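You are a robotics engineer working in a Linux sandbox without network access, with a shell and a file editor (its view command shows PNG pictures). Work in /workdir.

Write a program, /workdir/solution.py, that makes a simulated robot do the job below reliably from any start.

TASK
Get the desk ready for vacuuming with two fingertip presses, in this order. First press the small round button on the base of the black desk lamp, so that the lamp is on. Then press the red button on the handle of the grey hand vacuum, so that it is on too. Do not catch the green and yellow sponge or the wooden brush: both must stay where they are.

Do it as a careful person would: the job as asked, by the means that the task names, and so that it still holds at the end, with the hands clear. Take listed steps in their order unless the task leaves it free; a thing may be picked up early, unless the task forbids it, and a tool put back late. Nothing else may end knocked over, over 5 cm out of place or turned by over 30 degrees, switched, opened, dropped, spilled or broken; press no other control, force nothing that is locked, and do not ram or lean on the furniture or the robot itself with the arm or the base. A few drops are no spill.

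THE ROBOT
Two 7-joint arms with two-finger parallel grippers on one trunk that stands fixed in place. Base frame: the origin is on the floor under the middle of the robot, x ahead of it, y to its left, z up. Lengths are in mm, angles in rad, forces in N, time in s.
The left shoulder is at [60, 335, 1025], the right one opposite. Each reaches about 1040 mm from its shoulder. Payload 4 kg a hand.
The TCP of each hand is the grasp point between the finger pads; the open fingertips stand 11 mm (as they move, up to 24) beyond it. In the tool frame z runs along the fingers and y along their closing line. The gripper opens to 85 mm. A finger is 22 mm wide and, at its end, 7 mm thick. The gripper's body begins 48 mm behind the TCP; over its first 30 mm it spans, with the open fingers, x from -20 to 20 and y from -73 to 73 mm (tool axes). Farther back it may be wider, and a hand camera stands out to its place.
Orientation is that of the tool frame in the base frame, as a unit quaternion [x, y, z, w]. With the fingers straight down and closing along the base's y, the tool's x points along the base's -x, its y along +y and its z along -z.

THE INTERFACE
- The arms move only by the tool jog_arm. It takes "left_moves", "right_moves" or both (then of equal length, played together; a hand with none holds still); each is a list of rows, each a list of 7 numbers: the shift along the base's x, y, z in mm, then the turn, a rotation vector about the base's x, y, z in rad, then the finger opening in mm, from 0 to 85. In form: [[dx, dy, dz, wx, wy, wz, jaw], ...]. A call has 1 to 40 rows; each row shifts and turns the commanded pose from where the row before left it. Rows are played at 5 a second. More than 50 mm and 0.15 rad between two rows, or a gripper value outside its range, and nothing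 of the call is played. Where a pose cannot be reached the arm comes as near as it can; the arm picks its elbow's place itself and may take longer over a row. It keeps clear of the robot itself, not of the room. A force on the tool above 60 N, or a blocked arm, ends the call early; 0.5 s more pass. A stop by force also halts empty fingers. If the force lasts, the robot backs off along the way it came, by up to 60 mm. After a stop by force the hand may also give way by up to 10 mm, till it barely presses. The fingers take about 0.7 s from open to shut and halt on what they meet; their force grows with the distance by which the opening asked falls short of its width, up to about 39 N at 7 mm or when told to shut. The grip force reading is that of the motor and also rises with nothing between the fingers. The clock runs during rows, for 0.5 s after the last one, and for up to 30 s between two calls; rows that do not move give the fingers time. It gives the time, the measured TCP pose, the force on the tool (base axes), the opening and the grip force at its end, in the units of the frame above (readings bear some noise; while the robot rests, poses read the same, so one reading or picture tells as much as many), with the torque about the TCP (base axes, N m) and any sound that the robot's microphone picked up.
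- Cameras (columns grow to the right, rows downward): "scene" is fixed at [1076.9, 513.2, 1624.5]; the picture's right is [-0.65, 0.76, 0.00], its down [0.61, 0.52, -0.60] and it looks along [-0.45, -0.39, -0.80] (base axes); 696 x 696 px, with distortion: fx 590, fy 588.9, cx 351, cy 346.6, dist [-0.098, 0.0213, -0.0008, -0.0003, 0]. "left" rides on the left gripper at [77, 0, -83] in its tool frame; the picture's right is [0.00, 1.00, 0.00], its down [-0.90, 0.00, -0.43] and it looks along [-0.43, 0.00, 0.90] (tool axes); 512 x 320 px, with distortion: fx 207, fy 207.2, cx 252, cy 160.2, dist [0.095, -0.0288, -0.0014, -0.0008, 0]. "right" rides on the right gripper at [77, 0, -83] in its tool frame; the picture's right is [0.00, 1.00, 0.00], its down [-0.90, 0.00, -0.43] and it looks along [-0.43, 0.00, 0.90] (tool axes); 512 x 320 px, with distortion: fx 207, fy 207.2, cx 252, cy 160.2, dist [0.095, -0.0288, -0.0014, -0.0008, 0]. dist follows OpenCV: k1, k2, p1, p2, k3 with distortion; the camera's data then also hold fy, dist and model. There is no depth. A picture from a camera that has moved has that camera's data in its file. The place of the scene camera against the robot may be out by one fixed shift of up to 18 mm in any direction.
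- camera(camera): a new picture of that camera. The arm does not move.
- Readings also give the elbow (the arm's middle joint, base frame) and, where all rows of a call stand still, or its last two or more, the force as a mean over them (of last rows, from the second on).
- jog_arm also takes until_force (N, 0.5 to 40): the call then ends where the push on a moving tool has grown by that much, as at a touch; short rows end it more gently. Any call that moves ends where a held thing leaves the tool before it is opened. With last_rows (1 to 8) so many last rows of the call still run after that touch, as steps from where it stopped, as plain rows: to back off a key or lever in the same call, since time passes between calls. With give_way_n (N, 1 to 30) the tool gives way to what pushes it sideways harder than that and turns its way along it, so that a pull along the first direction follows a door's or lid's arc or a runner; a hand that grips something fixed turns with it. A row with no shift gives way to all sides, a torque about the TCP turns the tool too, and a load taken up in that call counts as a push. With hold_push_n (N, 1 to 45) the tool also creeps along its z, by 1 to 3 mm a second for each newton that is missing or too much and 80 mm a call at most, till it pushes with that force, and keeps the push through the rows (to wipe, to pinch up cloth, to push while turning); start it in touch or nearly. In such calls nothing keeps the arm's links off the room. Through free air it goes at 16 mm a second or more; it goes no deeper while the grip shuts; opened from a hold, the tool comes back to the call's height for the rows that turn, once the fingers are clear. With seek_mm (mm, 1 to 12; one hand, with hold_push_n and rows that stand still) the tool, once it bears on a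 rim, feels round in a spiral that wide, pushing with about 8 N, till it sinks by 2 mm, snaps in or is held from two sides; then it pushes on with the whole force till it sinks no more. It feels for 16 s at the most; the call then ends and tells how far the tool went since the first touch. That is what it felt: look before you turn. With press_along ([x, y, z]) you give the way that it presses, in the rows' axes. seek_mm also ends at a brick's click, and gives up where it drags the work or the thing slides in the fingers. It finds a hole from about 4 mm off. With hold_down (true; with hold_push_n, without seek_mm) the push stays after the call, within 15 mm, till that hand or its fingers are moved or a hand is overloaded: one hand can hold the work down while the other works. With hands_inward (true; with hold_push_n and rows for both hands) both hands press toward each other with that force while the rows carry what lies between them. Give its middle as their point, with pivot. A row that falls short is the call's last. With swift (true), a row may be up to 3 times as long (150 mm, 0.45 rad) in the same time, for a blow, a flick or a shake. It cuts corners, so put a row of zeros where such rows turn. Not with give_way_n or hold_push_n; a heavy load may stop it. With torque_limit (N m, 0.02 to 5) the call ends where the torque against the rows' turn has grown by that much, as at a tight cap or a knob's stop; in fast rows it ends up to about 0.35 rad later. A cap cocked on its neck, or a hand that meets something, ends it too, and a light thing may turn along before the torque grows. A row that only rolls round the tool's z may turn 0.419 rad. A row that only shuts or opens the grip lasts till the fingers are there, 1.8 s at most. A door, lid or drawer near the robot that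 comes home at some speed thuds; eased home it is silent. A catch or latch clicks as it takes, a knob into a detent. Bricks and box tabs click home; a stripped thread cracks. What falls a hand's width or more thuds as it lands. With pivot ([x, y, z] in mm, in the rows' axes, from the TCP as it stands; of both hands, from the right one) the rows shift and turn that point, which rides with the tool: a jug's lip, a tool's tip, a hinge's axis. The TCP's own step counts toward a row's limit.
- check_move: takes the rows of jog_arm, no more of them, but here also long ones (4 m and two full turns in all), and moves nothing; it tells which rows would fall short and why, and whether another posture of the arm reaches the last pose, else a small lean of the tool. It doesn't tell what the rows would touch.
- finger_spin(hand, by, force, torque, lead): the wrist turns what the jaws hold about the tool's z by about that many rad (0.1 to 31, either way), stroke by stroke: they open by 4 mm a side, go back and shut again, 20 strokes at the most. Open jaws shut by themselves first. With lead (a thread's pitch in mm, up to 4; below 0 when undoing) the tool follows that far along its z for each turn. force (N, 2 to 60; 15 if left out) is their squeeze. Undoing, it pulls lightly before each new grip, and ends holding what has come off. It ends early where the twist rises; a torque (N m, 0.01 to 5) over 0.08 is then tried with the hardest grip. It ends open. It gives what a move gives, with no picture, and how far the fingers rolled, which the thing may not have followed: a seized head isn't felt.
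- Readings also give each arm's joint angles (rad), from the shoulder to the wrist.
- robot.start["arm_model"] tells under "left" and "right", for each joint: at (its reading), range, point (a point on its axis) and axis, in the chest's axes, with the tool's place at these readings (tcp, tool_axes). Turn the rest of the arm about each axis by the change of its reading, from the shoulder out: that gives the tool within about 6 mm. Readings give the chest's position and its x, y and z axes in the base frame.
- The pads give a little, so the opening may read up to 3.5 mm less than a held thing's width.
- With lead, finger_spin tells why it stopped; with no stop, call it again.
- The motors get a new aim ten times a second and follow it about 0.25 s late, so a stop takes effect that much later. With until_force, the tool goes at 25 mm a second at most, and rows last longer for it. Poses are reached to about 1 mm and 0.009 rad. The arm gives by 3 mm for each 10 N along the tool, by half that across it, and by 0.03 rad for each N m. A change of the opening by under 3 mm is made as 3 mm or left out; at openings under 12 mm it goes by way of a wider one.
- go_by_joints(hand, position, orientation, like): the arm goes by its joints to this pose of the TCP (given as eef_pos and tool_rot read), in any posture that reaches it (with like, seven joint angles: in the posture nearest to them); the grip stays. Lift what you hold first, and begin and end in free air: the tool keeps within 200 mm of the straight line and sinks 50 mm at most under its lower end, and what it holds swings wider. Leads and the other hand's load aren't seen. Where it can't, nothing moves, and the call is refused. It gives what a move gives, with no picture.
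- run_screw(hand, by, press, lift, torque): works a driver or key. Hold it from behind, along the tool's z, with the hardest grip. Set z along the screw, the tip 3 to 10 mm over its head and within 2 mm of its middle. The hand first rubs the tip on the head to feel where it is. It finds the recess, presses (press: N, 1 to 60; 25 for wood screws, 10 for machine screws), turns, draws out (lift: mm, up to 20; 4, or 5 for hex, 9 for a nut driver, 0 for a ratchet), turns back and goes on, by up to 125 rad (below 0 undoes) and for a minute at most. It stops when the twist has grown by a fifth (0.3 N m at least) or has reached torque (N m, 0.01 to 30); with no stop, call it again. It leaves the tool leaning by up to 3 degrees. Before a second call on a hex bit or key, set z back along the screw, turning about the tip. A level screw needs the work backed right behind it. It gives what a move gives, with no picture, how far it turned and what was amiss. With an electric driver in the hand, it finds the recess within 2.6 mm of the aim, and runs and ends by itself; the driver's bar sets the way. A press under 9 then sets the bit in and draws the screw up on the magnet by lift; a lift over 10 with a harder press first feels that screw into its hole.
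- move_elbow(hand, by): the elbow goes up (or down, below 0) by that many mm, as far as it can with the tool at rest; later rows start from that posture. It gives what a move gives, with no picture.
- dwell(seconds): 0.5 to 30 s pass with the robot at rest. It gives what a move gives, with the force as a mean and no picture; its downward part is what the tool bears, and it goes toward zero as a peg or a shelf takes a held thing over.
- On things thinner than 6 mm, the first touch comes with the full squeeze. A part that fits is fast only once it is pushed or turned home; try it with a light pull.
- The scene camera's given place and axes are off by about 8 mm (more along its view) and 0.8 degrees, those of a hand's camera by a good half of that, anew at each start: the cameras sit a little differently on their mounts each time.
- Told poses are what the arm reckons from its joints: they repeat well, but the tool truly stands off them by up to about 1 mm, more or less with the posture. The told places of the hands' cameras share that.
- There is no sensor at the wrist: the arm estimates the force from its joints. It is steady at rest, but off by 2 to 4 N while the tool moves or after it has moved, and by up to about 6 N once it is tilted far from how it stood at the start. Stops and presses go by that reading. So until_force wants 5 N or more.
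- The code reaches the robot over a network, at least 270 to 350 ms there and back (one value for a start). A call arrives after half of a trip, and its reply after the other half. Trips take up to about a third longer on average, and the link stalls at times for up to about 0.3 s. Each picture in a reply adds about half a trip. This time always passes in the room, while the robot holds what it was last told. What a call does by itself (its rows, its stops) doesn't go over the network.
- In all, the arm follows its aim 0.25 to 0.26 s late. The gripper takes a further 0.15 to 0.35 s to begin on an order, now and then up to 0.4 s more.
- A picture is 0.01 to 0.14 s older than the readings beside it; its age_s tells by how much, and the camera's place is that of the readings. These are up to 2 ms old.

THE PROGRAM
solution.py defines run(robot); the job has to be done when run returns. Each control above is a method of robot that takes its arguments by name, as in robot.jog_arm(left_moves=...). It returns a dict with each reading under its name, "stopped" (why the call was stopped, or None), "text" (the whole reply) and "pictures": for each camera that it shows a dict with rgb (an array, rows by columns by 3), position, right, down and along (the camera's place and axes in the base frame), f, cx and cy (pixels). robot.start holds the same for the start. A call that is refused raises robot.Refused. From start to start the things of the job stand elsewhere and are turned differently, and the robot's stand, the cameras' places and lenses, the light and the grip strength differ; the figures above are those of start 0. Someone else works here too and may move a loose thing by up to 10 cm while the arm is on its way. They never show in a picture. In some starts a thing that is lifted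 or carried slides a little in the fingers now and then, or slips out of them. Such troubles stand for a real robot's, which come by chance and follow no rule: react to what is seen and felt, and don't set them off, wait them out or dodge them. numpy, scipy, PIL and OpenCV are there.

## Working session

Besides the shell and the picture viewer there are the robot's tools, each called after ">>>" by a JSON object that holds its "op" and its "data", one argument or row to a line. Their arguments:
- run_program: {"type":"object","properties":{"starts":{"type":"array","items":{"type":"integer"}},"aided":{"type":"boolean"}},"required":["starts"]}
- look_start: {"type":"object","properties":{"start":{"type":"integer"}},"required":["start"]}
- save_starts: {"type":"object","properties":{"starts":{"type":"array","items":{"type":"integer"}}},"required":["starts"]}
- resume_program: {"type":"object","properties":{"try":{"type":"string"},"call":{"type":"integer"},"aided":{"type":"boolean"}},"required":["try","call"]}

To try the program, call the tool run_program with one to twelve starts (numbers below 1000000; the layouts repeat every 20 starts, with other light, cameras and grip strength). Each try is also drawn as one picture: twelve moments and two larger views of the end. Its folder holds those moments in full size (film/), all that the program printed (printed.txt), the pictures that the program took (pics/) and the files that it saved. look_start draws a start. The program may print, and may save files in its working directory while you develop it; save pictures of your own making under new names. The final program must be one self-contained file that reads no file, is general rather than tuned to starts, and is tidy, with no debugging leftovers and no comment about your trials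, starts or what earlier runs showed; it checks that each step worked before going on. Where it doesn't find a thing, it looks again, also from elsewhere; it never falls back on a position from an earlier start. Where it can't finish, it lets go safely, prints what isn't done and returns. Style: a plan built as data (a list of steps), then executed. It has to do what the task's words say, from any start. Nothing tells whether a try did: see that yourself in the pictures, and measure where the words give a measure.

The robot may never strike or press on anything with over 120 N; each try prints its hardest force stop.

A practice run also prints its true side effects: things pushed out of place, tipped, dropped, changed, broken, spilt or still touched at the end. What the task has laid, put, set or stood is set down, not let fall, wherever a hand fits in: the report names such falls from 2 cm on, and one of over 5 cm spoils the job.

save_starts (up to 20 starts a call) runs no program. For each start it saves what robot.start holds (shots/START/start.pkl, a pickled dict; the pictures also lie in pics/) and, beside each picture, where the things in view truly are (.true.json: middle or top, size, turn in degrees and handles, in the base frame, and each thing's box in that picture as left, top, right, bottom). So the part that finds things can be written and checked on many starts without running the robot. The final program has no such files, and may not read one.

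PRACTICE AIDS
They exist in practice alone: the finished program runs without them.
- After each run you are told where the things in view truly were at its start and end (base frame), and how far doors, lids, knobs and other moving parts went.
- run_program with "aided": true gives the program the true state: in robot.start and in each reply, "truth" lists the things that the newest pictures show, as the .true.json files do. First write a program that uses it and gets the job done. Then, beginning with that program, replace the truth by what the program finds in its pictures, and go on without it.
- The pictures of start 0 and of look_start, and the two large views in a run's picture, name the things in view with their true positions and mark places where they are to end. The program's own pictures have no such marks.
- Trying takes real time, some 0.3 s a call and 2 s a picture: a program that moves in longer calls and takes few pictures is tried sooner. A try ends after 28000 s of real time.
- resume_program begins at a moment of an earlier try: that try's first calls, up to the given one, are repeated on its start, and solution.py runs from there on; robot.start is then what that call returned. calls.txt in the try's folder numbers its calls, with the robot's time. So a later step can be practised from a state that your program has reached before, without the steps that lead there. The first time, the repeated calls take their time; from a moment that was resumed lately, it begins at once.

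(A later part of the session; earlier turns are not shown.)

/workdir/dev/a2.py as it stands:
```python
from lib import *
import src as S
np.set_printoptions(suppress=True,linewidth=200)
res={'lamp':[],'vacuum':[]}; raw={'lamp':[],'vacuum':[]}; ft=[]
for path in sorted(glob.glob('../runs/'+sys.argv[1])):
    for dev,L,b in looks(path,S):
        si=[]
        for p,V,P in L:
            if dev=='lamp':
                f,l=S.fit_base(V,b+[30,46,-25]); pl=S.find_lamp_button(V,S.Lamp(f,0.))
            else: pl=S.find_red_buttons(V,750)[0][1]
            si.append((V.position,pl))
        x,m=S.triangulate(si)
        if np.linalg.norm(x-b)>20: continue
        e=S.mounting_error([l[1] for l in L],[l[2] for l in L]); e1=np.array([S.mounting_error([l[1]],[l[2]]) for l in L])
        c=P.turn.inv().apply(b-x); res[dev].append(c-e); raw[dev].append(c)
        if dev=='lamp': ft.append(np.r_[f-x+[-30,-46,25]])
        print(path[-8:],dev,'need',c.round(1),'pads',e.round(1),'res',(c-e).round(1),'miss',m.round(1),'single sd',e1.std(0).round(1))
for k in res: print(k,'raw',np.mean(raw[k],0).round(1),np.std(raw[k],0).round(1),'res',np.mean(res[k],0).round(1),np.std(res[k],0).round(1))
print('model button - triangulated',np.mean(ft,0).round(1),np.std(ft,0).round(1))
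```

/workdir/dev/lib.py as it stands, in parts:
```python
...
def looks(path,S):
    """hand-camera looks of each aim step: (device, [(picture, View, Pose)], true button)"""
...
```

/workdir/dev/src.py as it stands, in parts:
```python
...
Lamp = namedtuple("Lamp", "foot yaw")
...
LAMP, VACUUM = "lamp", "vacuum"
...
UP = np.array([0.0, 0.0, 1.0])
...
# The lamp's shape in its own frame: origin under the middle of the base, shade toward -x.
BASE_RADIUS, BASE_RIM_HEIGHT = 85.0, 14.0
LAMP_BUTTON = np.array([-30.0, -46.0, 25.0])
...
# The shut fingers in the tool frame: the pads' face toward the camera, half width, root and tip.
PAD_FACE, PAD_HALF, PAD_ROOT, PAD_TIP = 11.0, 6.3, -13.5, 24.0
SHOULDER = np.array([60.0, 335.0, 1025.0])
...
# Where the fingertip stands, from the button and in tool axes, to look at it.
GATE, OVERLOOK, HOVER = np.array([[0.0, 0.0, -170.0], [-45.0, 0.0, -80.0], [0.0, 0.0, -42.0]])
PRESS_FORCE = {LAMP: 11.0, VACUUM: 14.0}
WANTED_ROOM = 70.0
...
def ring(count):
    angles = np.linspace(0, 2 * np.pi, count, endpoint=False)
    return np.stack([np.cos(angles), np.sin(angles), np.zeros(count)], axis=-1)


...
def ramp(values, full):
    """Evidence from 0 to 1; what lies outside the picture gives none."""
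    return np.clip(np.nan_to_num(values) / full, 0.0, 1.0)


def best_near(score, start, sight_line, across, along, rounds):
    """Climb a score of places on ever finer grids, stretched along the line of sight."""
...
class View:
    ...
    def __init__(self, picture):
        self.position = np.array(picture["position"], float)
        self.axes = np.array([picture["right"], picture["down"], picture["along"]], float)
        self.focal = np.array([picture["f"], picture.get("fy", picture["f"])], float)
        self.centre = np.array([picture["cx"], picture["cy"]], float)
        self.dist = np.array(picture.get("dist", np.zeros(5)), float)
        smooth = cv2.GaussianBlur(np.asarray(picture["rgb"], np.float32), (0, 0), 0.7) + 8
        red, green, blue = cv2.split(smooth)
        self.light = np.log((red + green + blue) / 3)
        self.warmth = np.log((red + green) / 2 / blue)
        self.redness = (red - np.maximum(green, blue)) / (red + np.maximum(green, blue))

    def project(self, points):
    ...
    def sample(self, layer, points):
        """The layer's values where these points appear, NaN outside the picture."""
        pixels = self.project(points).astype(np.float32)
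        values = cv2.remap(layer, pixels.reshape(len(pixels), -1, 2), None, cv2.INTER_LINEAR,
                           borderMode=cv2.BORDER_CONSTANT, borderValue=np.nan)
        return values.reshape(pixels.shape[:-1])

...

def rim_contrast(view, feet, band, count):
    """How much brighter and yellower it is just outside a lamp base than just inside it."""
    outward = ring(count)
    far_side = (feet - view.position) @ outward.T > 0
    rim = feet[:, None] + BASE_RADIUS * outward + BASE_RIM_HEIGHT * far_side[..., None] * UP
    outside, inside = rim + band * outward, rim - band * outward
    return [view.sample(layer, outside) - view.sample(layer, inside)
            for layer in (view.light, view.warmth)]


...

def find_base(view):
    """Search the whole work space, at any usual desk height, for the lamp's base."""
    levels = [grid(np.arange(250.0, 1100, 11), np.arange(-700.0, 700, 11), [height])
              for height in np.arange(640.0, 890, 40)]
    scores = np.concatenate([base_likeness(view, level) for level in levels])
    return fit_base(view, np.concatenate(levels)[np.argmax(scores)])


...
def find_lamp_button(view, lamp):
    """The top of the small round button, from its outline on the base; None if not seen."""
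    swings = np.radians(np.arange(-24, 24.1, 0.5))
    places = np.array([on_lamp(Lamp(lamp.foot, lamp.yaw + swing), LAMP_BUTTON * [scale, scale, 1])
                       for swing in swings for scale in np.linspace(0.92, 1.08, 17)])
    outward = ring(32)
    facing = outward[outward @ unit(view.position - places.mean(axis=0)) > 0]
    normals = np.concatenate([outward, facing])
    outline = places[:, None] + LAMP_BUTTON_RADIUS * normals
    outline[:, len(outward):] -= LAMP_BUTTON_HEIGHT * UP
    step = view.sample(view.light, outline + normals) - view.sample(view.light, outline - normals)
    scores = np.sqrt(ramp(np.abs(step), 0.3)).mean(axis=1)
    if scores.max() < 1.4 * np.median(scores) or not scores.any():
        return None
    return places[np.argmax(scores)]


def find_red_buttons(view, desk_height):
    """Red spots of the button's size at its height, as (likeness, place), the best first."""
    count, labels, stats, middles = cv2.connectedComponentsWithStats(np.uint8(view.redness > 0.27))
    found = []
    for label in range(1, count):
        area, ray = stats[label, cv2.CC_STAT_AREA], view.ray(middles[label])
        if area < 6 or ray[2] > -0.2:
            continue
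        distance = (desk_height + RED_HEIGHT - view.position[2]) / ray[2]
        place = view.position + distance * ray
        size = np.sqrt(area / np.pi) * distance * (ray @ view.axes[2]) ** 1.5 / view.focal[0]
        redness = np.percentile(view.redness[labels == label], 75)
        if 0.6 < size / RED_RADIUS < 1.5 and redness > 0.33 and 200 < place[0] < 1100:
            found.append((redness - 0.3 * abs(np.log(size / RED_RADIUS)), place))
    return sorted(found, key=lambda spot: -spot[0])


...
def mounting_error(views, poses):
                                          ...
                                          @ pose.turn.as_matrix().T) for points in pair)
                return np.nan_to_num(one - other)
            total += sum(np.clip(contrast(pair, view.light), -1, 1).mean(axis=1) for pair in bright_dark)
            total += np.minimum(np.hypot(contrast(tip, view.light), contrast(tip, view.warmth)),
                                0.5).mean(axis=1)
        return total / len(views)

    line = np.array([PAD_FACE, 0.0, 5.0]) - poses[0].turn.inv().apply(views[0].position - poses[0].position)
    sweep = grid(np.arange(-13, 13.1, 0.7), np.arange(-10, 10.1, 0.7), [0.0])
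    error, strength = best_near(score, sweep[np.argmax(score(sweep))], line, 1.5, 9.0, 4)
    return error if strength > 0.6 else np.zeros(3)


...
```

```bash
cd /workdir/dev; python3 - <<'EOF'
s=open('src.py').read()
def rep(a,b):
    global s
    assert s.count(a)==1,(s.count(a),a); s=s.replace(a,b)
def between(a,b,new):
    global s
    i=s.index(a); j=s.index(b,i); s=s[:i]+new+s[j:]
rep("11.0, 6.3, -13.5, 24.0","8.7, 6.05, -12.5, 23.5")
rep("85.0, 14.0","85.0, 13.0")
rep("[-45.0, 0.0, -80.0], [0.0, 0.0, -42.0]","[-55.0, 0.0, -85.0], [-10.0, 0.0, -50.0]")
rep("PRESS_FORCE = {LAMP: 11.0, VACUUM: 14.0}","PRESS_FORCE = 11.0")
rep('''        self.light = np.log((red + green + blue) / 3)
''','''        self.grey = (red + green + blue) / 3
        self.light = np.log(self.grey)
''')
between("def rim_contrast","def find_base",'''def rim_contrast(view, layer, feet, band, count):
    """All round each supposed lamp base, the layer just outside its outline less that just inside."""
    outward = ring(count)
    far_side = (feet - view.position) @ outward.T > 0
    rim = feet[:, None] + BASE_RADIUS * outward + BASE_RIM_HEIGHT * far_side[..., None] * UP
    return view.sample(layer, rim + band * outward) - view.sample(layer, rim - band * outward)


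def base_likeness(view, feet):
    """The share of each supposed base's outline that runs between black and desk colour."""
    brighter, yellower = (rim_contrast(view, layer, feet, 11.0, 20) for layer in (view.light, view.warmth))
    return np.minimum(ramp(brighter, 0.5), ramp(yellower, 0.12)).mean(axis=1)


def fit_base(view, foot):
    """The lamp's foot near the given one as this view shows it, and how like a base it looks."""
    line = foot - view.position
    pixel = np.linalg.norm(line) / view.focal[0]
    for band, across, along, rounds in ((9.0, 30.0, 60.0, 2), (1.5 * pixel, 6.0, 24.0, 5)):
        def sharpness(feet):
            return np.sqrt(ramp(rim_contrast(view, view.grey, feet, band, 60), 255)).mean(axis=1)
        foot, _ = best_near(sharpness, foot, line, across, along, rounds)
    return foot, base_likeness(view, foot[None])[0]


''')
rep("np.arange(-24, 24.1, 0.5)","np.arange(-16, 16.1, 0.5)")
rep("np.sqrt(ramp(np.abs(step), 0.3))","np.sqrt(ramp(np.abs(step), 0.2))")
between("    count, labels, stats","    found = []",'''    peaks = cv2.dilate(view.redness, np.ones((25, 25), np.uint8))
    red = (peaks > 0.33) & (view.redness > 0.62 * peaks)
    count, labels, stats, middles = cv2.connectedComponentsWithStats(red.astype(np.uint8))
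''')
rep("redness > 0.33 and 200","redness > 0.3 and 200")
rep("np.arange(-13, 13.1, 0.7), np.arange(-10, 10.1, 0.7)","np.arange(-20, 20.1, 0.7), np.arange(-13, 13.1, 0.7)")
rep("line, 1.5, 9.0, 4)","line, 1.5, 10.0, 4)")
open('src.py','w').write(s)
EOF
python3 a2.py '006_*' | tail -3
cat > a3.py <<'EOF'
from lib import *
import src as S
np.set_printoptions(suppress=True,linewidth=200)
for path in sorted(glob.glob('../runs/'+sys.argv[1])):
    o=[]
    for dev,L,b in looks(path,S):
        for p,V,P in L:
            if dev=='vacuum':
                u,v=V.project(b).astype(int); m=np.ones(V.redness.shape,bool); m[v-20:v+20,u-20:u+20]=0
                o.append(f'{V.redness[v-5:v+5,u-5:u+5].max():.2f}/{np.percentile(V.redness[m],99.5):.2f}')
            else:
                f,l=S.fit_base(V,b+[30,46,-25])
                loc={}
                def tr(fr,ev,arg):
                    if fr.f_code.co_name=='find_lamp_button':
                        if ev=='return': loc.update(fr.f_locals)
                        return tr
                sys.settrace(tr); S.find_lamp_button(V,S.Lamp(f,0.)); sys.settrace(None)
                sc,pl=loc['scores'],loc['places']; far=np.linalg.norm(pl-pl[sc.argmax()],axis=1)>6
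                o.append(f'[{l:.2f} {sc.max():.2f} {sc[far].max():.2f} {np.median(sc):.2f}]')
    print(path[-7:],*o)
EOF
python3 a3.py '006_*'
```

```text
lamp raw [-1.6  1.8 -1.6] [4.7 2.6 5.6] res [0.3 0.7 0. ] [0.9 0.7 0.8]
vacuum raw [-0.6  0.1 -5.4] [2.6 2.7 3.2] res [ 0.   0.3 -3.3] [0.5 0.7 1.2]
model button - triangulated [-0.3  1.3 -0. ] [0.5 0.6 1.1]
_start1 [0.86 0.92 0.63 0.46] [0.68 0.97 0.68 0.50] [0.73 0.88 0.66 0.51] [0.85 0.91 0.62 0.46] [0.67 0.97 0.70 0.50] [0.74 0.91 0.68 0.51] 0.56/0.15 0.58/0.15 0.59/0.15
start11 [0.87 0.88 0.60 0.44] [0.65 0.95 0.68 0.49] [0.65 0.92 0.79 0.58] 0.56/0.15 0.56/0.15 0.59/0.15
start14 [0.86 0.90 0.59 0.44] [0.70 0.98 0.67 0.50] [0.78 0.88 0.66 0.45] 0.54/0.11 0.53/0.12 0.55/0.12
start17 [0.85 0.95 0.65 0.48] [0.76 0.98 0.69 0.53] [0.78 0.90 0.64 0.53] 0.55/0.14 0.56/0.15 0.58/0.15
start19 [0.84 0.88 0.55 0.45] [0.69 0.96 0.67 0.50] [0.82 0.86 0.64 0.49] 0.57/0.16 0.57/0.16 0.59/0.16
_start2 [0.84 0.92 0.66 0.47] [0.64 0.97 0.70 0.50] [0.76 0.92 0.75 0.54] 0.55/0.14 0.54/0.14 0.57/0.15
start23 [0.89 0.91 0.58 0.44] [0.69 0.97 0.66 0.51] [0.76 0.90 0.67 0.47] 0.56/0.14 0.56/0.14 0.58/0.14
start30 [0.85 0.95 0.61 0.49] [0.64 0.98 0.66 0.53] [0.75 0.88 0.68 0.54] 0.53/0.11 0.54/0.11 0.56/0.11
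_start4 [0.89 0.94 0.65 0.49] [0.66 0.98 0.67 0.50] [0.75 0.92 0.67 0.51] 0.57/0.15 0.58/0.15 0.60/0.16
_start5 [0.81 0.91 0.60 0.45] [0.65 0.96 0.72 0.50] [0.72 0.94 0.81 0.56] 0.57/0.15 0.56/0.15 0.59/0.16
_start7 [0.84 0.93 0.61 0.46] [0.70 0.98 0.69 0.50] [0.78 0.86 0.68 0.47] 0.54/0.14 0.57/0.14 0.57/0.14
_start8 [0.80 0.93 0.66 0.48] [0.65 0.96 0.69 0.50] [0.75 0.91 0.68 0.52] 0.54/0.11 0.54/0.12 0.57/0.12
```

```bash
cd /workdir; ls; ls dev; wc -l dev/src.py; cat dev/src.py
```

```text
dev
pics
runs
shots
solution.py
start0
a1.py
a2.py
a3.py
chair.py
exp2.py
fitmodel.py
lib.py
src.py
t_close.py
t_coarse.py
t_plan.py
t_yaw.py
tail.py
v_yaw.py
566 dev/src.py
"""Switch on the desk lamp, then the hand vacuum, each with one fingertip press.

Lengths are in mm, angles in rad, forces in N; places are in the base frame unless noted.
"""
import itertools
from collections import namedtuple

import cv2
import numpy as np
from scipy.spatial.transform import Rotation

Pose = namedtuple("Pose", "position turn")
Lamp = namedtuple("Lamp", "foot yaw")
Step = namedtuple("Step", "name action device retry_from")

LAMP, VACUUM = "lamp", "vacuum"
SIDES = {"left": 1.0, "right": -1.0}
UP = np.array([0.0, 0.0, 1.0])
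DOWN = Rotation.from_quat([0, 1, 0, 0])

# The lamp's shape in its own frame: origin under the middle of the base, shade toward -x.
BASE_RADIUS, BASE_RIM_HEIGHT = 85.0, 13.0
LAMP_BUTTON = np.array([-30.0, -46.0, 25.0])
LAMP_BUTTON_RADIUS, LAMP_BUTTON_HEIGHT = 7.0, 4.0
LAMP_JOINTS, ROD_OFFSET = np.array([[0.0, 0.0, 47.0], [43.0, 0.0, 270.0], [-165.0, 0.0, 404.0]]), 9.0
SHADE_MOUTH, SHADE_RADIUS, SHADE_TILT = np.array([-224.0, 0.0, 326.0]), 68.0, Rotation.from_euler("y", 0.33)
SHADE_BALLS = np.array([[-220, 0, 335, 74], [-200, 0, 385, 45], [-187, 0, 425, 36]], float)
LIT_PATCH = np.array([[x, y, 0] for x in range(-300, -99, 20) for y in range(-90, 91, 20)], float)

# The vacuum's red button: its radius, and the height of its top over the desk.
RED_RADIUS, RED_HEIGHT = 8.0, 154.0

# The shut fingers in the tool frame: the pads' face toward the camera, half width, root and tip.
PAD_FACE, PAD_HALF, PAD_ROOT, PAD_TIP = 8.7, 6.05, -12.5, 23.5
SHOULDER = np.array([60.0, 335.0, 1025.0])
UPPER_ARM, FOREARM, WRIST_TO_TCP = 421.0, 314.0, 309.0

# Where the fingertip stands, from the button and in tool axes, to look at it.
GATE, OVERLOOK, HOVER = np.array([[0.0, 0.0, -170.0], [-55.0, 0.0, -85.0], [-10.0, 0.0, -50.0]])
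PRESS_FORCE = 11.0
WANTED_ROOM = 70.0
MAX_SETBACKS = 8


class Setback(Exception):
    """A step did not do what it was meant to do."""


# ---------------------------------------------------------------- geometry and pictures

def unit(vectors):
    return vectors / np.linalg.norm(vectors, axis=-1, keepdims=True)


def ring(count):
    angles = np.linspace(0, 2 * np.pi, count, endpoint=False)
    return np.stack([np.cos(angles), np.sin(angles), np.zeros(count)], axis=-1)


def grid(*axes):
    return np.stack(np.meshgrid(*axes, indexing="ij"), axis=-1).reshape(-1, len(axes))


def on_lamp(lamp, points):
    return lamp.foot + Rotation.from_euler("z", lamp.yaw).apply(points)


def ramp(values, full):
    """Evidence from 0 to 1; what lies outside the picture gives none."""
    return np.clip(np.nan_to_num(values) / full, 0.0, 1.0)


def best_near(score, start, sight_line, across, along, rounds):
    """Climb a score of places on ever finer grids, stretched along the line of sight."""
    line = unit(sight_line)
    side = unit(np.cross(line, [0.0, 1.0, 0.1]))
    basis = np.array([across * side, across * np.cross(line, side), along * line])
    offsets = grid(*[np.linspace(-1, 1, 7)] * 3) @ basis
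    for shrink in 0.5 ** np.arange(rounds):
        places = start + shrink * offsets
        scores = score(places)
        start = places[np.argmax(scores)]
    return start, scores.max()


class View:
    """A picture with its camera, and layers for brightness, yellowness and redness."""

    def __init__(self, picture):
        self.position = np.array(picture["position"], float)
        self.axes = np.array([picture["right"], picture["down"], picture["along"]], float)
        self.focal = np.array([picture["f"], picture.get("fy", picture["f"])], float)
        self.centre = np.array([picture["cx"], picture["cy"]], float)
        self.dist = np.array(picture.get("dist", np.zeros(5)), float)
        smooth = cv2.GaussianBlur(np.asarray(picture["rgb"], np.float32), (0, 0), 0.7) + 8
        red, green, blue = cv2.split(smooth)
        self.grey = (red + green + blue) / 3
        self.light = np.log(self.grey)
        self.warmth = np.log((red + green) / 2 / blue)
        self.redness = (red - np.maximum(green, blue)) / (red + np.maximum(green, blue))

    def project(self, points):
        local = (points - self.position) @ self.axes.T
        depth = np.maximum(local[..., 2], 1e-3)
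        x, y = local[..., 0] / depth, local[..., 1] / depth
        r2 = x * x + y * y
        k1, k2, p1, p2, k3 = self.dist
        gain = 1 + r2 * (k1 + r2 * (k2 + r2 * k3))
        bent = np.stack([x * gain + 2 * p1 * x * y + p2 * (r2 + 2 * x * x),
                         y * gain + 2 * p2 * x * y + p1 * (r2 + 2 * y * y)], axis=-1)
        return np.where(r2[..., None] < 2.2, bent * self.focal + self.centre, -10.0)

    def sample(self, layer, points):
        """The layer's values where these points appear, NaN outside the picture."""
        pixels = self.project(points).astype(np.float32)
        values = cv2.remap(layer, pixels.reshape(len(pixels), -1, 2), None, cv2.INTER_LINEAR,
                           borderMode=cv2.BORDER_CONSTANT, borderValue=np.nan)
        return values.reshape(pixels.shape[:-1])

    def ray(self, pixel):
        flat = (np.asarray(pixel, float) - self.centre) / self.focal
        x, y = cv2.undistortPoints(flat.reshape(1, 1, 2), np.eye(3), self.dist).ravel()
        return unit(np.array([x, y, 1.0]) @ self.axes)


def triangulate(sightings):
    """The point nearest to the lines (camera, point seen), and its widest miss."""
    eyes = np.array([eye for eye, _ in sightings])
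    lines = unit(np.array([point for _, point in sightings]) - eyes)
    across = np.eye(3) - lines[:, :, None] * lines[:, None, :]
    point = np.linalg.solve(across.sum(axis=0), np.einsum("nij,nj->i", across, eyes))
    return point, np.linalg.norm(np.einsum("nij,nj->ni", across, point - eyes), axis=1).max()


# ---------------------------------------------------------------- finding things

def rim_contrast(view, layer, feet, band, count):
    """All round each supposed lamp base, the layer just outside its outline less that just inside."""
    outward = ring(count)
    far_side = (feet - view.position) @ outward.T > 0
    rim = feet[:, None] + BASE_RADIUS * outward + BASE_RIM_HEIGHT * far_side[..., None] * UP
    return view.sample(layer, rim + band * outward) - view.sample(layer, rim - band * outward)


def base_likeness(view, feet):
    """The share of each supposed base's outline that runs between black and desk colour."""
    brighter, yellower = (rim_contrast(view, layer, feet, 11.0, 20) for layer in (view.light, view.warmth))
    return np.minimum(ramp(brighter, 0.5), ramp(yellower, 0.12)).mean(axis=1)


def fit_base(view, foot):
    """The lamp's foot near the given one as this view shows it, and how like a base it looks."""
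    line = foot - view.position
    pixel = np.linalg.norm(line) / view.focal[0]
    for band, across, along, rounds in ((9.0, 30.0, 60.0, 2), (1.5 * pixel, 6.0, 24.0, 5)):
        def sharpness(feet):
            return np.sqrt(ramp(rim_contrast(view, view.grey, feet, band, 60), 255)).mean(axis=1)
        foot, _ = best_near(sharpness, foot, line, across, along, rounds)
    return foot, base_likeness(view, foot[None])[0]


def find_base(view):
    """Search the whole work space, at any usual desk height, for the lamp's base."""
    levels = [grid(np.arange(250.0, 1100, 11), np.arange(-700.0, 700, 11), [height])
              for height in np.arange(640.0, 890, 40)]
    scores = np.concatenate([base_likeness(view, level) for level in levels])
    return fit_base(view, np.concatenate(levels)[np.argmax(scores)])


def arm_likeness(view, foot, yaws):
    """For each yaw, how well the rods and the shade's rim appear where the lamp would have them."""
    turns = Rotation.from_euler("z", -yaws).as_matrix()

    def profile(points, tangents, offsets):
        points, tangents = foot + points @ turns, tangents @ turns
        across = unit(np.cross(tangents, points - view.position))
        return [view.sample(view.light, points + offset * across) for offset in offsets]

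    score = 0.0
    for (start, end), side in itertools.product(zip(LAMP_JOINTS, LAMP_JOINTS[1:]), (-1, 1)):
        rod = np.linspace(start, end, 24)[2:-3] + [0, side * ROD_OFFSET, 0]
        one, middle, other = profile(rod, (end - start)[None], (-7.0, 0.0, 7.0))
        score += 0.5 * ramp(np.minimum(one, other) - middle, 0.5).mean(axis=1)
    spokes = SHADE_TILT.apply(ring(40))
    one, other = profile(SHADE_MOUTH + SHADE_RADIUS * spokes, np.cross(SHADE_TILT.apply(UP), spokes), (-4.0, 4.0))
    return score + ramp(np.abs(one - other), 0.5).mean(axis=1)


def find_lamp(views):
    """The lamp's foot and yaw, or None."""
    fits = [(view, *find_base(view)) for view in views]
    _, best_foot, best_likeness = max(fits, key=lambda fit: fit[2])
    fits = [(view, foot) for view, foot, likeness in fits
            if likeness > max(0.6, best_likeness - 0.25) and np.linalg.norm(foot - best_foot) < 70]
    if not fits:
        return None
    yaws = np.radians(np.arange(-180.0, 180.0))
    scores = sum(np.max([arm_likeness(view, foot + slide * unit(foot - view.position), yaws)
                         for slide in np.arange(-18.0, 19.0, 6.0)], axis=0) for view, foot in fits)
    scores = np.convolve(np.pad(scores, 2, mode="wrap"), np.ones(5) / 5, mode="valid")
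    if scores.max() < 0.6:
        return None
    return Lamp(np.mean([foot for _, foot in fits], axis=0), yaws[np.argmax(scores)])


def find_lamp_button(view, lamp):
    """The top of the small round button, from its outline on the base; None if not seen."""
    swings = np.radians(np.arange(-16, 16.1, 0.5))
    places = np.array([on_lamp(Lamp(lamp.foot, lamp.yaw + swing), LAMP_BUTTON * [scale, scale, 1])
                       for swing in swings for scale in np.linspace(0.92, 1.08, 17)])
    outward = ring(32)
    facing = outward[outward @ unit(view.position - places.mean(axis=0)) > 0]
    normals = np.concatenate([outward, facing])
    outline = places[:, None] + LAMP_BUTTON_RADIUS * normals
    outline[:, len(outward):] -= LAMP_BUTTON_HEIGHT * UP
    step = view.sample(view.light, outline + normals) - view.sample(view.light, outline - normals)
    scores = np.sqrt(ramp(np.abs(step), 0.2)).mean(axis=1)
    if scores.max() < 1.4 * np.median(scores) or not scores.any():
        return None
    return places[np.argmax(scores)]


def find_red_buttons(view, desk_height):
    """Red spots of the button's size at its height, as (likeness, place), the best first."""
    peaks = cv2.dilate(view.redness, np.ones((25, 25), np.uint8))
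    red = (peaks > 0.33) & (view.redness > 0.62 * peaks)
    count, labels, stats, middles = cv2.connectedComponentsWithStats(red.astype(np.uint8))
    found = []
    for label in range(1, count):
        area, ray = stats[label, cv2.CC_STAT_AREA], view.ray(middles[label])
        if area < 6 or ray[2] > -0.2:
            continue
        distance = (desk_height + RED_HEIGHT - view.position[2]) / ray[2]
        place = view.position + distance * ray
        size = np.sqrt(area / np.pi) * distance * (ray @ view.axes[2]) ** 1.5 / view.focal[0]
        redness = np.percentile(view.redness[labels == label], 75)
        if 0.6 < size / RED_RADIUS < 1.5 and redness > 0.3 and 200 < place[0] < 1100:
            found.append((redness - 0.3 * abs(np.log(size / RED_RADIUS)), place))
    return sorted(found, key=lambda spot: -spot[0])


def find_vacuum(views, desk_height):
    """The place of the red button on which the views agree best, or None."""
    spots = [spot for view in views for spot in find_red_buttons(view, desk_height)]
    groups = [[spot for spot in spots if np.linalg.norm(spot[1] - place) < 60] for _, place in spots]
    if not groups:
        return None
    best = max(groups, key=lambda group: sum(likeness for likeness, _ in group))
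    return np.mean([place for _, place in best], axis=0)


def mounting_error(views, poses):
    """How far a hand's camera sits off its told place (tool axes), by the shut pads it sees."""
    def face(ys, zs):
        return grid([PAD_FACE], ys, zs)

    pad_ys, side_zs = [-4.5, -3.0, 3.0, 4.5], np.linspace(PAD_ROOT + 2, 12, 8)
    slit_zs = np.linspace(PAD_ROOT + 2, PAD_TIP - 2, 8)
    bright_dark = [(face([-2.5, 2.5], slit_zs), face([0.0, 0.0], slit_zs)),
                   (face([0.8 - PAD_HALF, PAD_HALF - 0.8], side_zs),
                    face([-0.8 - PAD_HALF, PAD_HALF + 0.8], side_zs)),
                   (face(pad_ys, [PAD_ROOT + 0.8]), face(pad_ys, [PAD_ROOT - 0.8]))]
    tip = (face(pad_ys, [PAD_TIP - 1.2]), face(pad_ys, [PAD_TIP + 1.2]))

    def score(errors):
        total = 0.0
        for view, pose in zip(views, poses):
            def contrast(pair, layer):
                one, other = (view.sample(layer, pose.position + (points - errors[:, None])
                                          @ pose.turn.as_matrix().T) for points in pair)
                return np.nan_to_num(one - other)
            total += sum(np.clip(contrast(pair, view.light), -1, 1).mean(axis=1) for pair in bright_dark)
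            total += np.minimum(np.hypot(contrast(tip, view.light), contrast(tip, view.warmth)),
                                0.5).mean(axis=1)
        return total / len(views)

    line = np.array([PAD_FACE, 0.0, 5.0]) - poses[0].turn.inv().apply(views[0].position - poses[0].position)
    sweep = grid(np.arange(-20, 20.1, 0.7), np.arange(-13, 13.1, 0.7), [0.0])
    error, strength = best_near(score, sweep[np.argmax(score(sweep))], line, 1.5, 10.0, 4)
    return error if strength > 0.6 else np.zeros(3)


# ---------------------------------------------------------------- keeping clear

def arm_balls(hand, pose, gap):
    """Balls (x, y, z, radius) that cover the gripper, its camera, the wrist and the forearm."""
    balls = [[0, 0, -105, 45], [-50, 0, -105, 32], [80, 0, -90, 30], [0, 0, -160, 48],
             [0, 0, -210, 48], [0, 0, -260, 52], [0, 0, -WRIST_TO_TCP, 60]]
    for side in (-1, 1):
        balls += [[0, side * (gap / 2 + 2), 11, 13], [0, side * (gap / 2 + 6), -15, 16],
                  [0, side * (gap / 3 + 18), -42, 20], [0, side * 42, -68, 30], [60, side * 20, -160, 35]]
    balls = np.array(balls, float)
    balls[:, :3] = pose.position + pose.turn.apply(balls[:, :3])
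    wrist, shoulder = balls[6, :3], SHOULDER * [1, SIDES[hand], 1]
    span, line = np.linalg.norm(wrist - shoulder), unit(wrist - shoulder)
    foot = min((UPPER_ARM ** 2 - FOREARM ** 2 + span ** 2) / (2 * span), UPPER_ARM)
    elbow = shoulder + foot * line + np.sqrt(UPPER_ARM ** 2 - foot ** 2) * unit(UP - line[2] * line)
    return np.vstack([balls, np.c_[np.linspace(wrist, elbow, 6)[1:], np.full(5, 55.0)]])


def lamp_balls(lamp):
    rods = np.vstack([np.linspace(a, b, 10) for a, b in zip(LAMP_JOINTS, LAMP_JOINTS[1:])])
    balls = np.vstack([np.c_[rods, np.full(len(rods), 22.0)], SHADE_BALLS])
    return np.c_[on_lamp(lamp, balls[:, :3]), balls[:, 3]]


def vacuum_balls(button):
    return np.c_[button - 45 * UP + np.vstack([np.zeros(3), 75 * ring(8)]), np.full(9, 45.0)]


def room_along(hand, poses, gap, obstacles):
    """The free room round the arm at each of these poses."""
    balls = np.array([arm_balls(hand, pose, gap) for pose in poses])[:, :, None]
    apart = np.linalg.norm(balls[..., :3] - obstacles[:, :3], axis=-1)
    return (apart - balls[..., 3] - obstacles[:, 3]).min(axis=(1, 2))


def crowding(room):
    return (np.maximum(WANTED_ROOM - room, 0.0) ** 2).sum()


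def rows_between(start, goal, gap, stride):
    shift, turn = goal.position - start.position, (goal.turn * start.turn.inv()).as_rotvec()
    count = int(np.ceil(max(np.linalg.norm(shift) / stride, np.linalg.norm(turn) / 0.12, 1)))
    return [[*map(float, shift / count), *map(float, turn / count), float(gap)]] * count


def poses_between(start, goal):
    rows = np.cumsum(rows_between(start, goal, 0, 25.0), axis=0)
    return [Pose(start.position + row[:3], Rotation.from_rotvec(row[3:6]) * start.turn) for row in rows]


def fingertip_at(button, turn, offset):
    """The pose that puts the lowest part of the shut fingertips at this offset from the button."""
    downhill = turn.inv().apply(-UP)[1]
    tip = np.array([0.0, np.clip(30 * downhill, -5.0, 5.0), PAD_TIP])
    return Pose(button + turn.apply(offset - tip), turn)


def within_reach(hand, pose):
    wrist = pose.position - pose.turn.apply([0, 0, WRIST_TO_TCP])
    return 300 < np.linalg.norm(wrist - SHOULDER * [1, SIDES[hand], 1]) < UPPER_ARM + FOREARM - 10


# ---------------------------------------------------------------- the robot at work

class Job:
    """The robot, what is known of the desk, and the steps that the plan is made of."""

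    def __init__(self, robot):
        self.robot = robot
        self.readings = robot.start
        self.lamp = None
        self.buttons = {}
        self.hand = None
        self.turn = None
        self.gate = None
        self.views_before = None
        self.surveys_failed = 0
        self.switched_on = []

    def pose(self, hand):
        return Pose(np.array(self.readings[hand + "_eef_pos"], float),
                    Rotation.from_quat(self.readings[hand + "_tool_rot"]))

    def gap(self, hand):
        gap = float(np.clip(self.readings[hand + "_finger_gap"], 0, 85))
        return gap if gap > 5 else 0.0

    def look(self, camera):
        return View(self.robot.camera(camera=camera)["pictures"][camera])

    def jog(self, hand, rows, **options):
        self.readings = self.robot.jog_arm(**{hand + "_moves": rows}, **options)
        return self.readings

    def move(self, hand, goal, gap=0.0, stride=30.0):
        rows = rows_between(self.pose(hand), goal, gap, stride)
        for first in range(0, len(rows), 40):
            stopped = self.jog(hand, rows[first:first + 40])["stopped"]
            if stopped:
                raise Setback(f"the {hand} arm stopped: {stopped}")
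        if np.linalg.norm(self.pose(hand).position - goal.position) > 12:
            raise Setback(f"the {hand} hand fell short of its aim")

    def obstacles(self, hand, leave_out=None):
        other = "left" if hand == "right" else "right"
        balls = [lamp_balls(self.lamp), arm_balls(other, self.pose(other), self.gap(other))]
        if VACUUM in self.buttons and leave_out != VACUUM:
            balls.append(vacuum_balls(self.buttons[VACUUM]))
        return np.vstack(balls)

    def route(self, hand, goal):
        """The roomiest short way to the goal, by one waypoint: (cost, waypoint)."""
        start, obstacles, gap = self.pose(hand), self.obstacles(hand), self.gap(hand)
        places = grid([290.0, 380.0, 480.0], SIDES[hand] * np.arange(150.0, 560, 100),
                      self.lamp.foot[2] + np.array([300.0, 420.0, 540.0]))
        routes = []
        for place in [start.position, *places]:
            waypoint = Pose(place, start.turn)
            room = np.concatenate([room_along(hand, poses_between(a, b), gap, obstacles)
                                   for a, b in ((start, waypoint), (waypoint, goal))])
            routes.append((crowding(room) + 25 * len(room), waypoint, room))
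        cost, waypoint, room = min(routes, key=lambda route: route[0])
        if room.min() < min(15.0, room_along(hand, [start], gap, obstacles)[0] - 3):
            raise Setback(f"the {hand} hand has no clear way")
        return cost, waypoint

    def travel(self, hand, goal):
        _, waypoint = self.route(hand, goal)
        if np.linalg.norm(waypoint.position - self.pose(hand).position) > 1:
            self.move(hand, waypoint, self.gap(hand))
        self.move(hand, goal)

    def stances(self, device):
        """The (hand, turn) pairs that can press this button, the roomiest and most upright first."""
        options = []
        for hand, roll, lean in itertools.product(SIDES, range(-90, 91, 15), range(-30, 31, 5)):
            turn = Rotation.from_euler("xz", [lean, roll], degrees=True) * DOWN
            poses = [fingertip_at(self.buttons[device], turn, offset)
                     for offset in (GATE, OVERLOOK, HOVER, np.zeros(3))]
            if not all(within_reach(hand, pose) for pose in poses):
                continue
            room = room_along(hand, poses, 0.0, self.obstacles(hand, leave_out=device))
            if room.min() > 3:
                crossing = max(-SIDES[hand] * self.buttons[device][1], 0.0)
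                options.append((crowding(room) + 4 * lean ** 2 + 0.5 * roll ** 2 + 10 * crossing, hand, turn))
        return [option[1:] for option in sorted(options, key=lambda option: option[0])]

    def sight(self, device):
        """Look at the button with the working hand: (view, pose, place seen)."""
        view, expected = self.look(self.hand), self.buttons[device]
        if device == LAMP:
            foot, likeness = fit_base(view, self.lamp.foot)
            place = find_lamp_button(view, Lamp(foot, self.lamp.yaw)) if likeness > 0.45 else None
            if place is not None:
                yaw = np.arctan2(*(place - foot)[1::-1]) - np.arctan2(*LAMP_BUTTON[1::-1])
                self.lamp = Lamp(foot, yaw)
        else:
            place = next((place for _, place in find_red_buttons(view, expected[2] - RED_HEIGHT)
                          if np.linalg.norm(place - expected) < 45), None)
        if place is None:
            raise Setback(f"the {device}'s button is not where it was expected")
        self.buttons[device] = place
        return view, self.pose(self.hand), place

    def back_out(self):
        """Draw the working hand back from the button, the way it came in."""
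        if self.gate is not None:
            gate, self.gate = self.gate, None
            self.move(self.hand, gate)

    def look_from_elsewhere(self):
        """Draw both hands back, out of the scene camera's way, to see the desk from higher up."""
        for hand, side in SIDES.items():
            here = self.pose(hand)
            back = np.array([300.0, here.position[1], here.position[2]])
            lookout = np.array([300.0, side * (480.0 - 140.0 * (self.surveys_failed % 2)), 1280.0])
            if self.lamp is None:
                self.move(hand, Pose(back, here.turn), self.gap(hand))
                self.move(hand, Pose(lookout, Rotation.from_euler("y", -0.6) * DOWN))
            else:
                self.travel(hand, Pose(lookout, Rotation.from_euler("y", -0.6) * DOWN))

    # The steps of the plan.

    def survey(self, device):
        if self.surveys_failed:
            self.look_from_elsewhere()
        views = [self.look(camera) for camera in ("scene", *SIDES)]
        lamp = find_lamp(views)
        red = find_vacuum(views, lamp.foot[2]) if lamp else None
        if lamp:
            self.lamp = lamp
            self.buttons[LAMP] = on_lamp(lamp, LAMP_BUTTON)
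        if red is not None:
            self.buttons[VACUUM] = red
        if lamp is None or (device == VACUUM and red is None):
            self.surveys_failed += 1
            raise Setback(f"the {VACUUM if lamp else LAMP} was not found")
        self.surveys_failed = 0

    def approach(self, device):
        stances = self.stances(device)
        if not stances:
            raise Setback(f"no hand can get at the {device}'s button")
        self.hand, self.turn = stances[0]
        gate = fingertip_at(self.buttons[device], self.turn, GATE)
        self.travel(self.hand, gate)
        self.gate = gate

    def aim(self, device):
        sightings = [self.sight(device)]
        for offset in (OVERLOOK, HOVER):
            self.move(self.hand, fingertip_at(self.buttons[device], self.turn, offset), stride=20.0)
            sightings.append(self.sight(device))
        views, poses, places = zip(*sightings)
        place, miss = triangulate([(view.position, place) for view, place in zip(views, places)])
        if miss > 3.5:
            raise Setback(f"the looks at the {device}'s button disagree by {miss:.0f} mm")
        self.buttons[device] = place + self.turn.apply(mounting_error(views, poses))
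        if device == LAMP:
            self.views_before = [self.look("scene"), views[-1]]

    def press(self, device):
        button, hover = self.buttons[device], self.pose(self.hand)
        self.move(self.hand, fingertip_at(button + 12 * UP, self.turn, np.zeros(3)), stride=10.0)
        rows = [[0, 0, -1.0, 0, 0, 0, 0]] * 36 + [[0, 0, 7.0, 0, 0, 0, 0]] * 4
        reply = self.jog(self.hand, rows, until_force=PRESS_FORCE[device], last_rows=4)
        if device == LAMP:
            self.move(self.hand, hover, stride=10.0)
        elif str(reply.get("heard", "")).count("click") % 2 == 0:
            raise Setback("the vacuum's button did not click on")
        else:
            self.switched_on.append(VACUUM)

    def check_light(self, device):
        patch = on_lamp(self.lamp, LIT_PATCH)
        changes = []
        for before, after in zip(self.views_before, (self.look("scene"), self.look(self.hand))):
            change = after.sample(after.warmth, patch) - before.sample(before.warmth, patch)
            if np.isfinite(change).sum() > 10:
                changes.append(np.nanmean(change))
        if max(changes, key=abs, default=0.0) < 0.05:
            raise Setback("the lamp does not light the desk")
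        self.switched_on.append(device)

    def withdraw(self, device):
        self.back_out()
        rest = np.array([330.0, SIDES[self.hand] * 400.0, self.lamp.foot[2] + 380.0])
        self.travel(self.hand, Pose(rest, DOWN))


def build_plan():
    plan = []
    for device in (LAMP, VACUUM):
        first = len(plan)
        plan += [Step(f"find the {device}", Job.survey, device, first),
                 Step(f"go to the {device}", Job.approach, device, first),
                 Step(f"aim at the {device}'s button", Job.aim, device, first),
                 Step(f"press the {device}'s button", Job.press, device, first)]
        if device == LAMP:
            plan.append(Step("see that the lamp is lit", Job.check_light, device, first))
        plan.append(Step(f"take the hand clear of the {device}", Job.withdraw, device, len(plan)))
    return plan


def run(robot):
    job, plan = Job(robot), build_plan()
    index = setbacks = 0
    while index < len(plan) and setbacks <= MAX_SETBACKS:
        step = plan[index]
        try:
            step.action(job, step.device)
            index += 1
        except (Setback, robot.Refused) as why:
            print(f"Could not {step.name}: {why}")
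            index, setbacks = step.retry_from, setbacks + 1
            try:
                job.back_out()
            except (Setback, robot.Refused) as why:
                print(f"Could not back out: {why}")
    if index < len(plan):
        print("Not done: " + "; ".join(step.name for step in plan[index:]))
    else:
        print("The lamp and the vacuum are on, and the hands are clear.")
```

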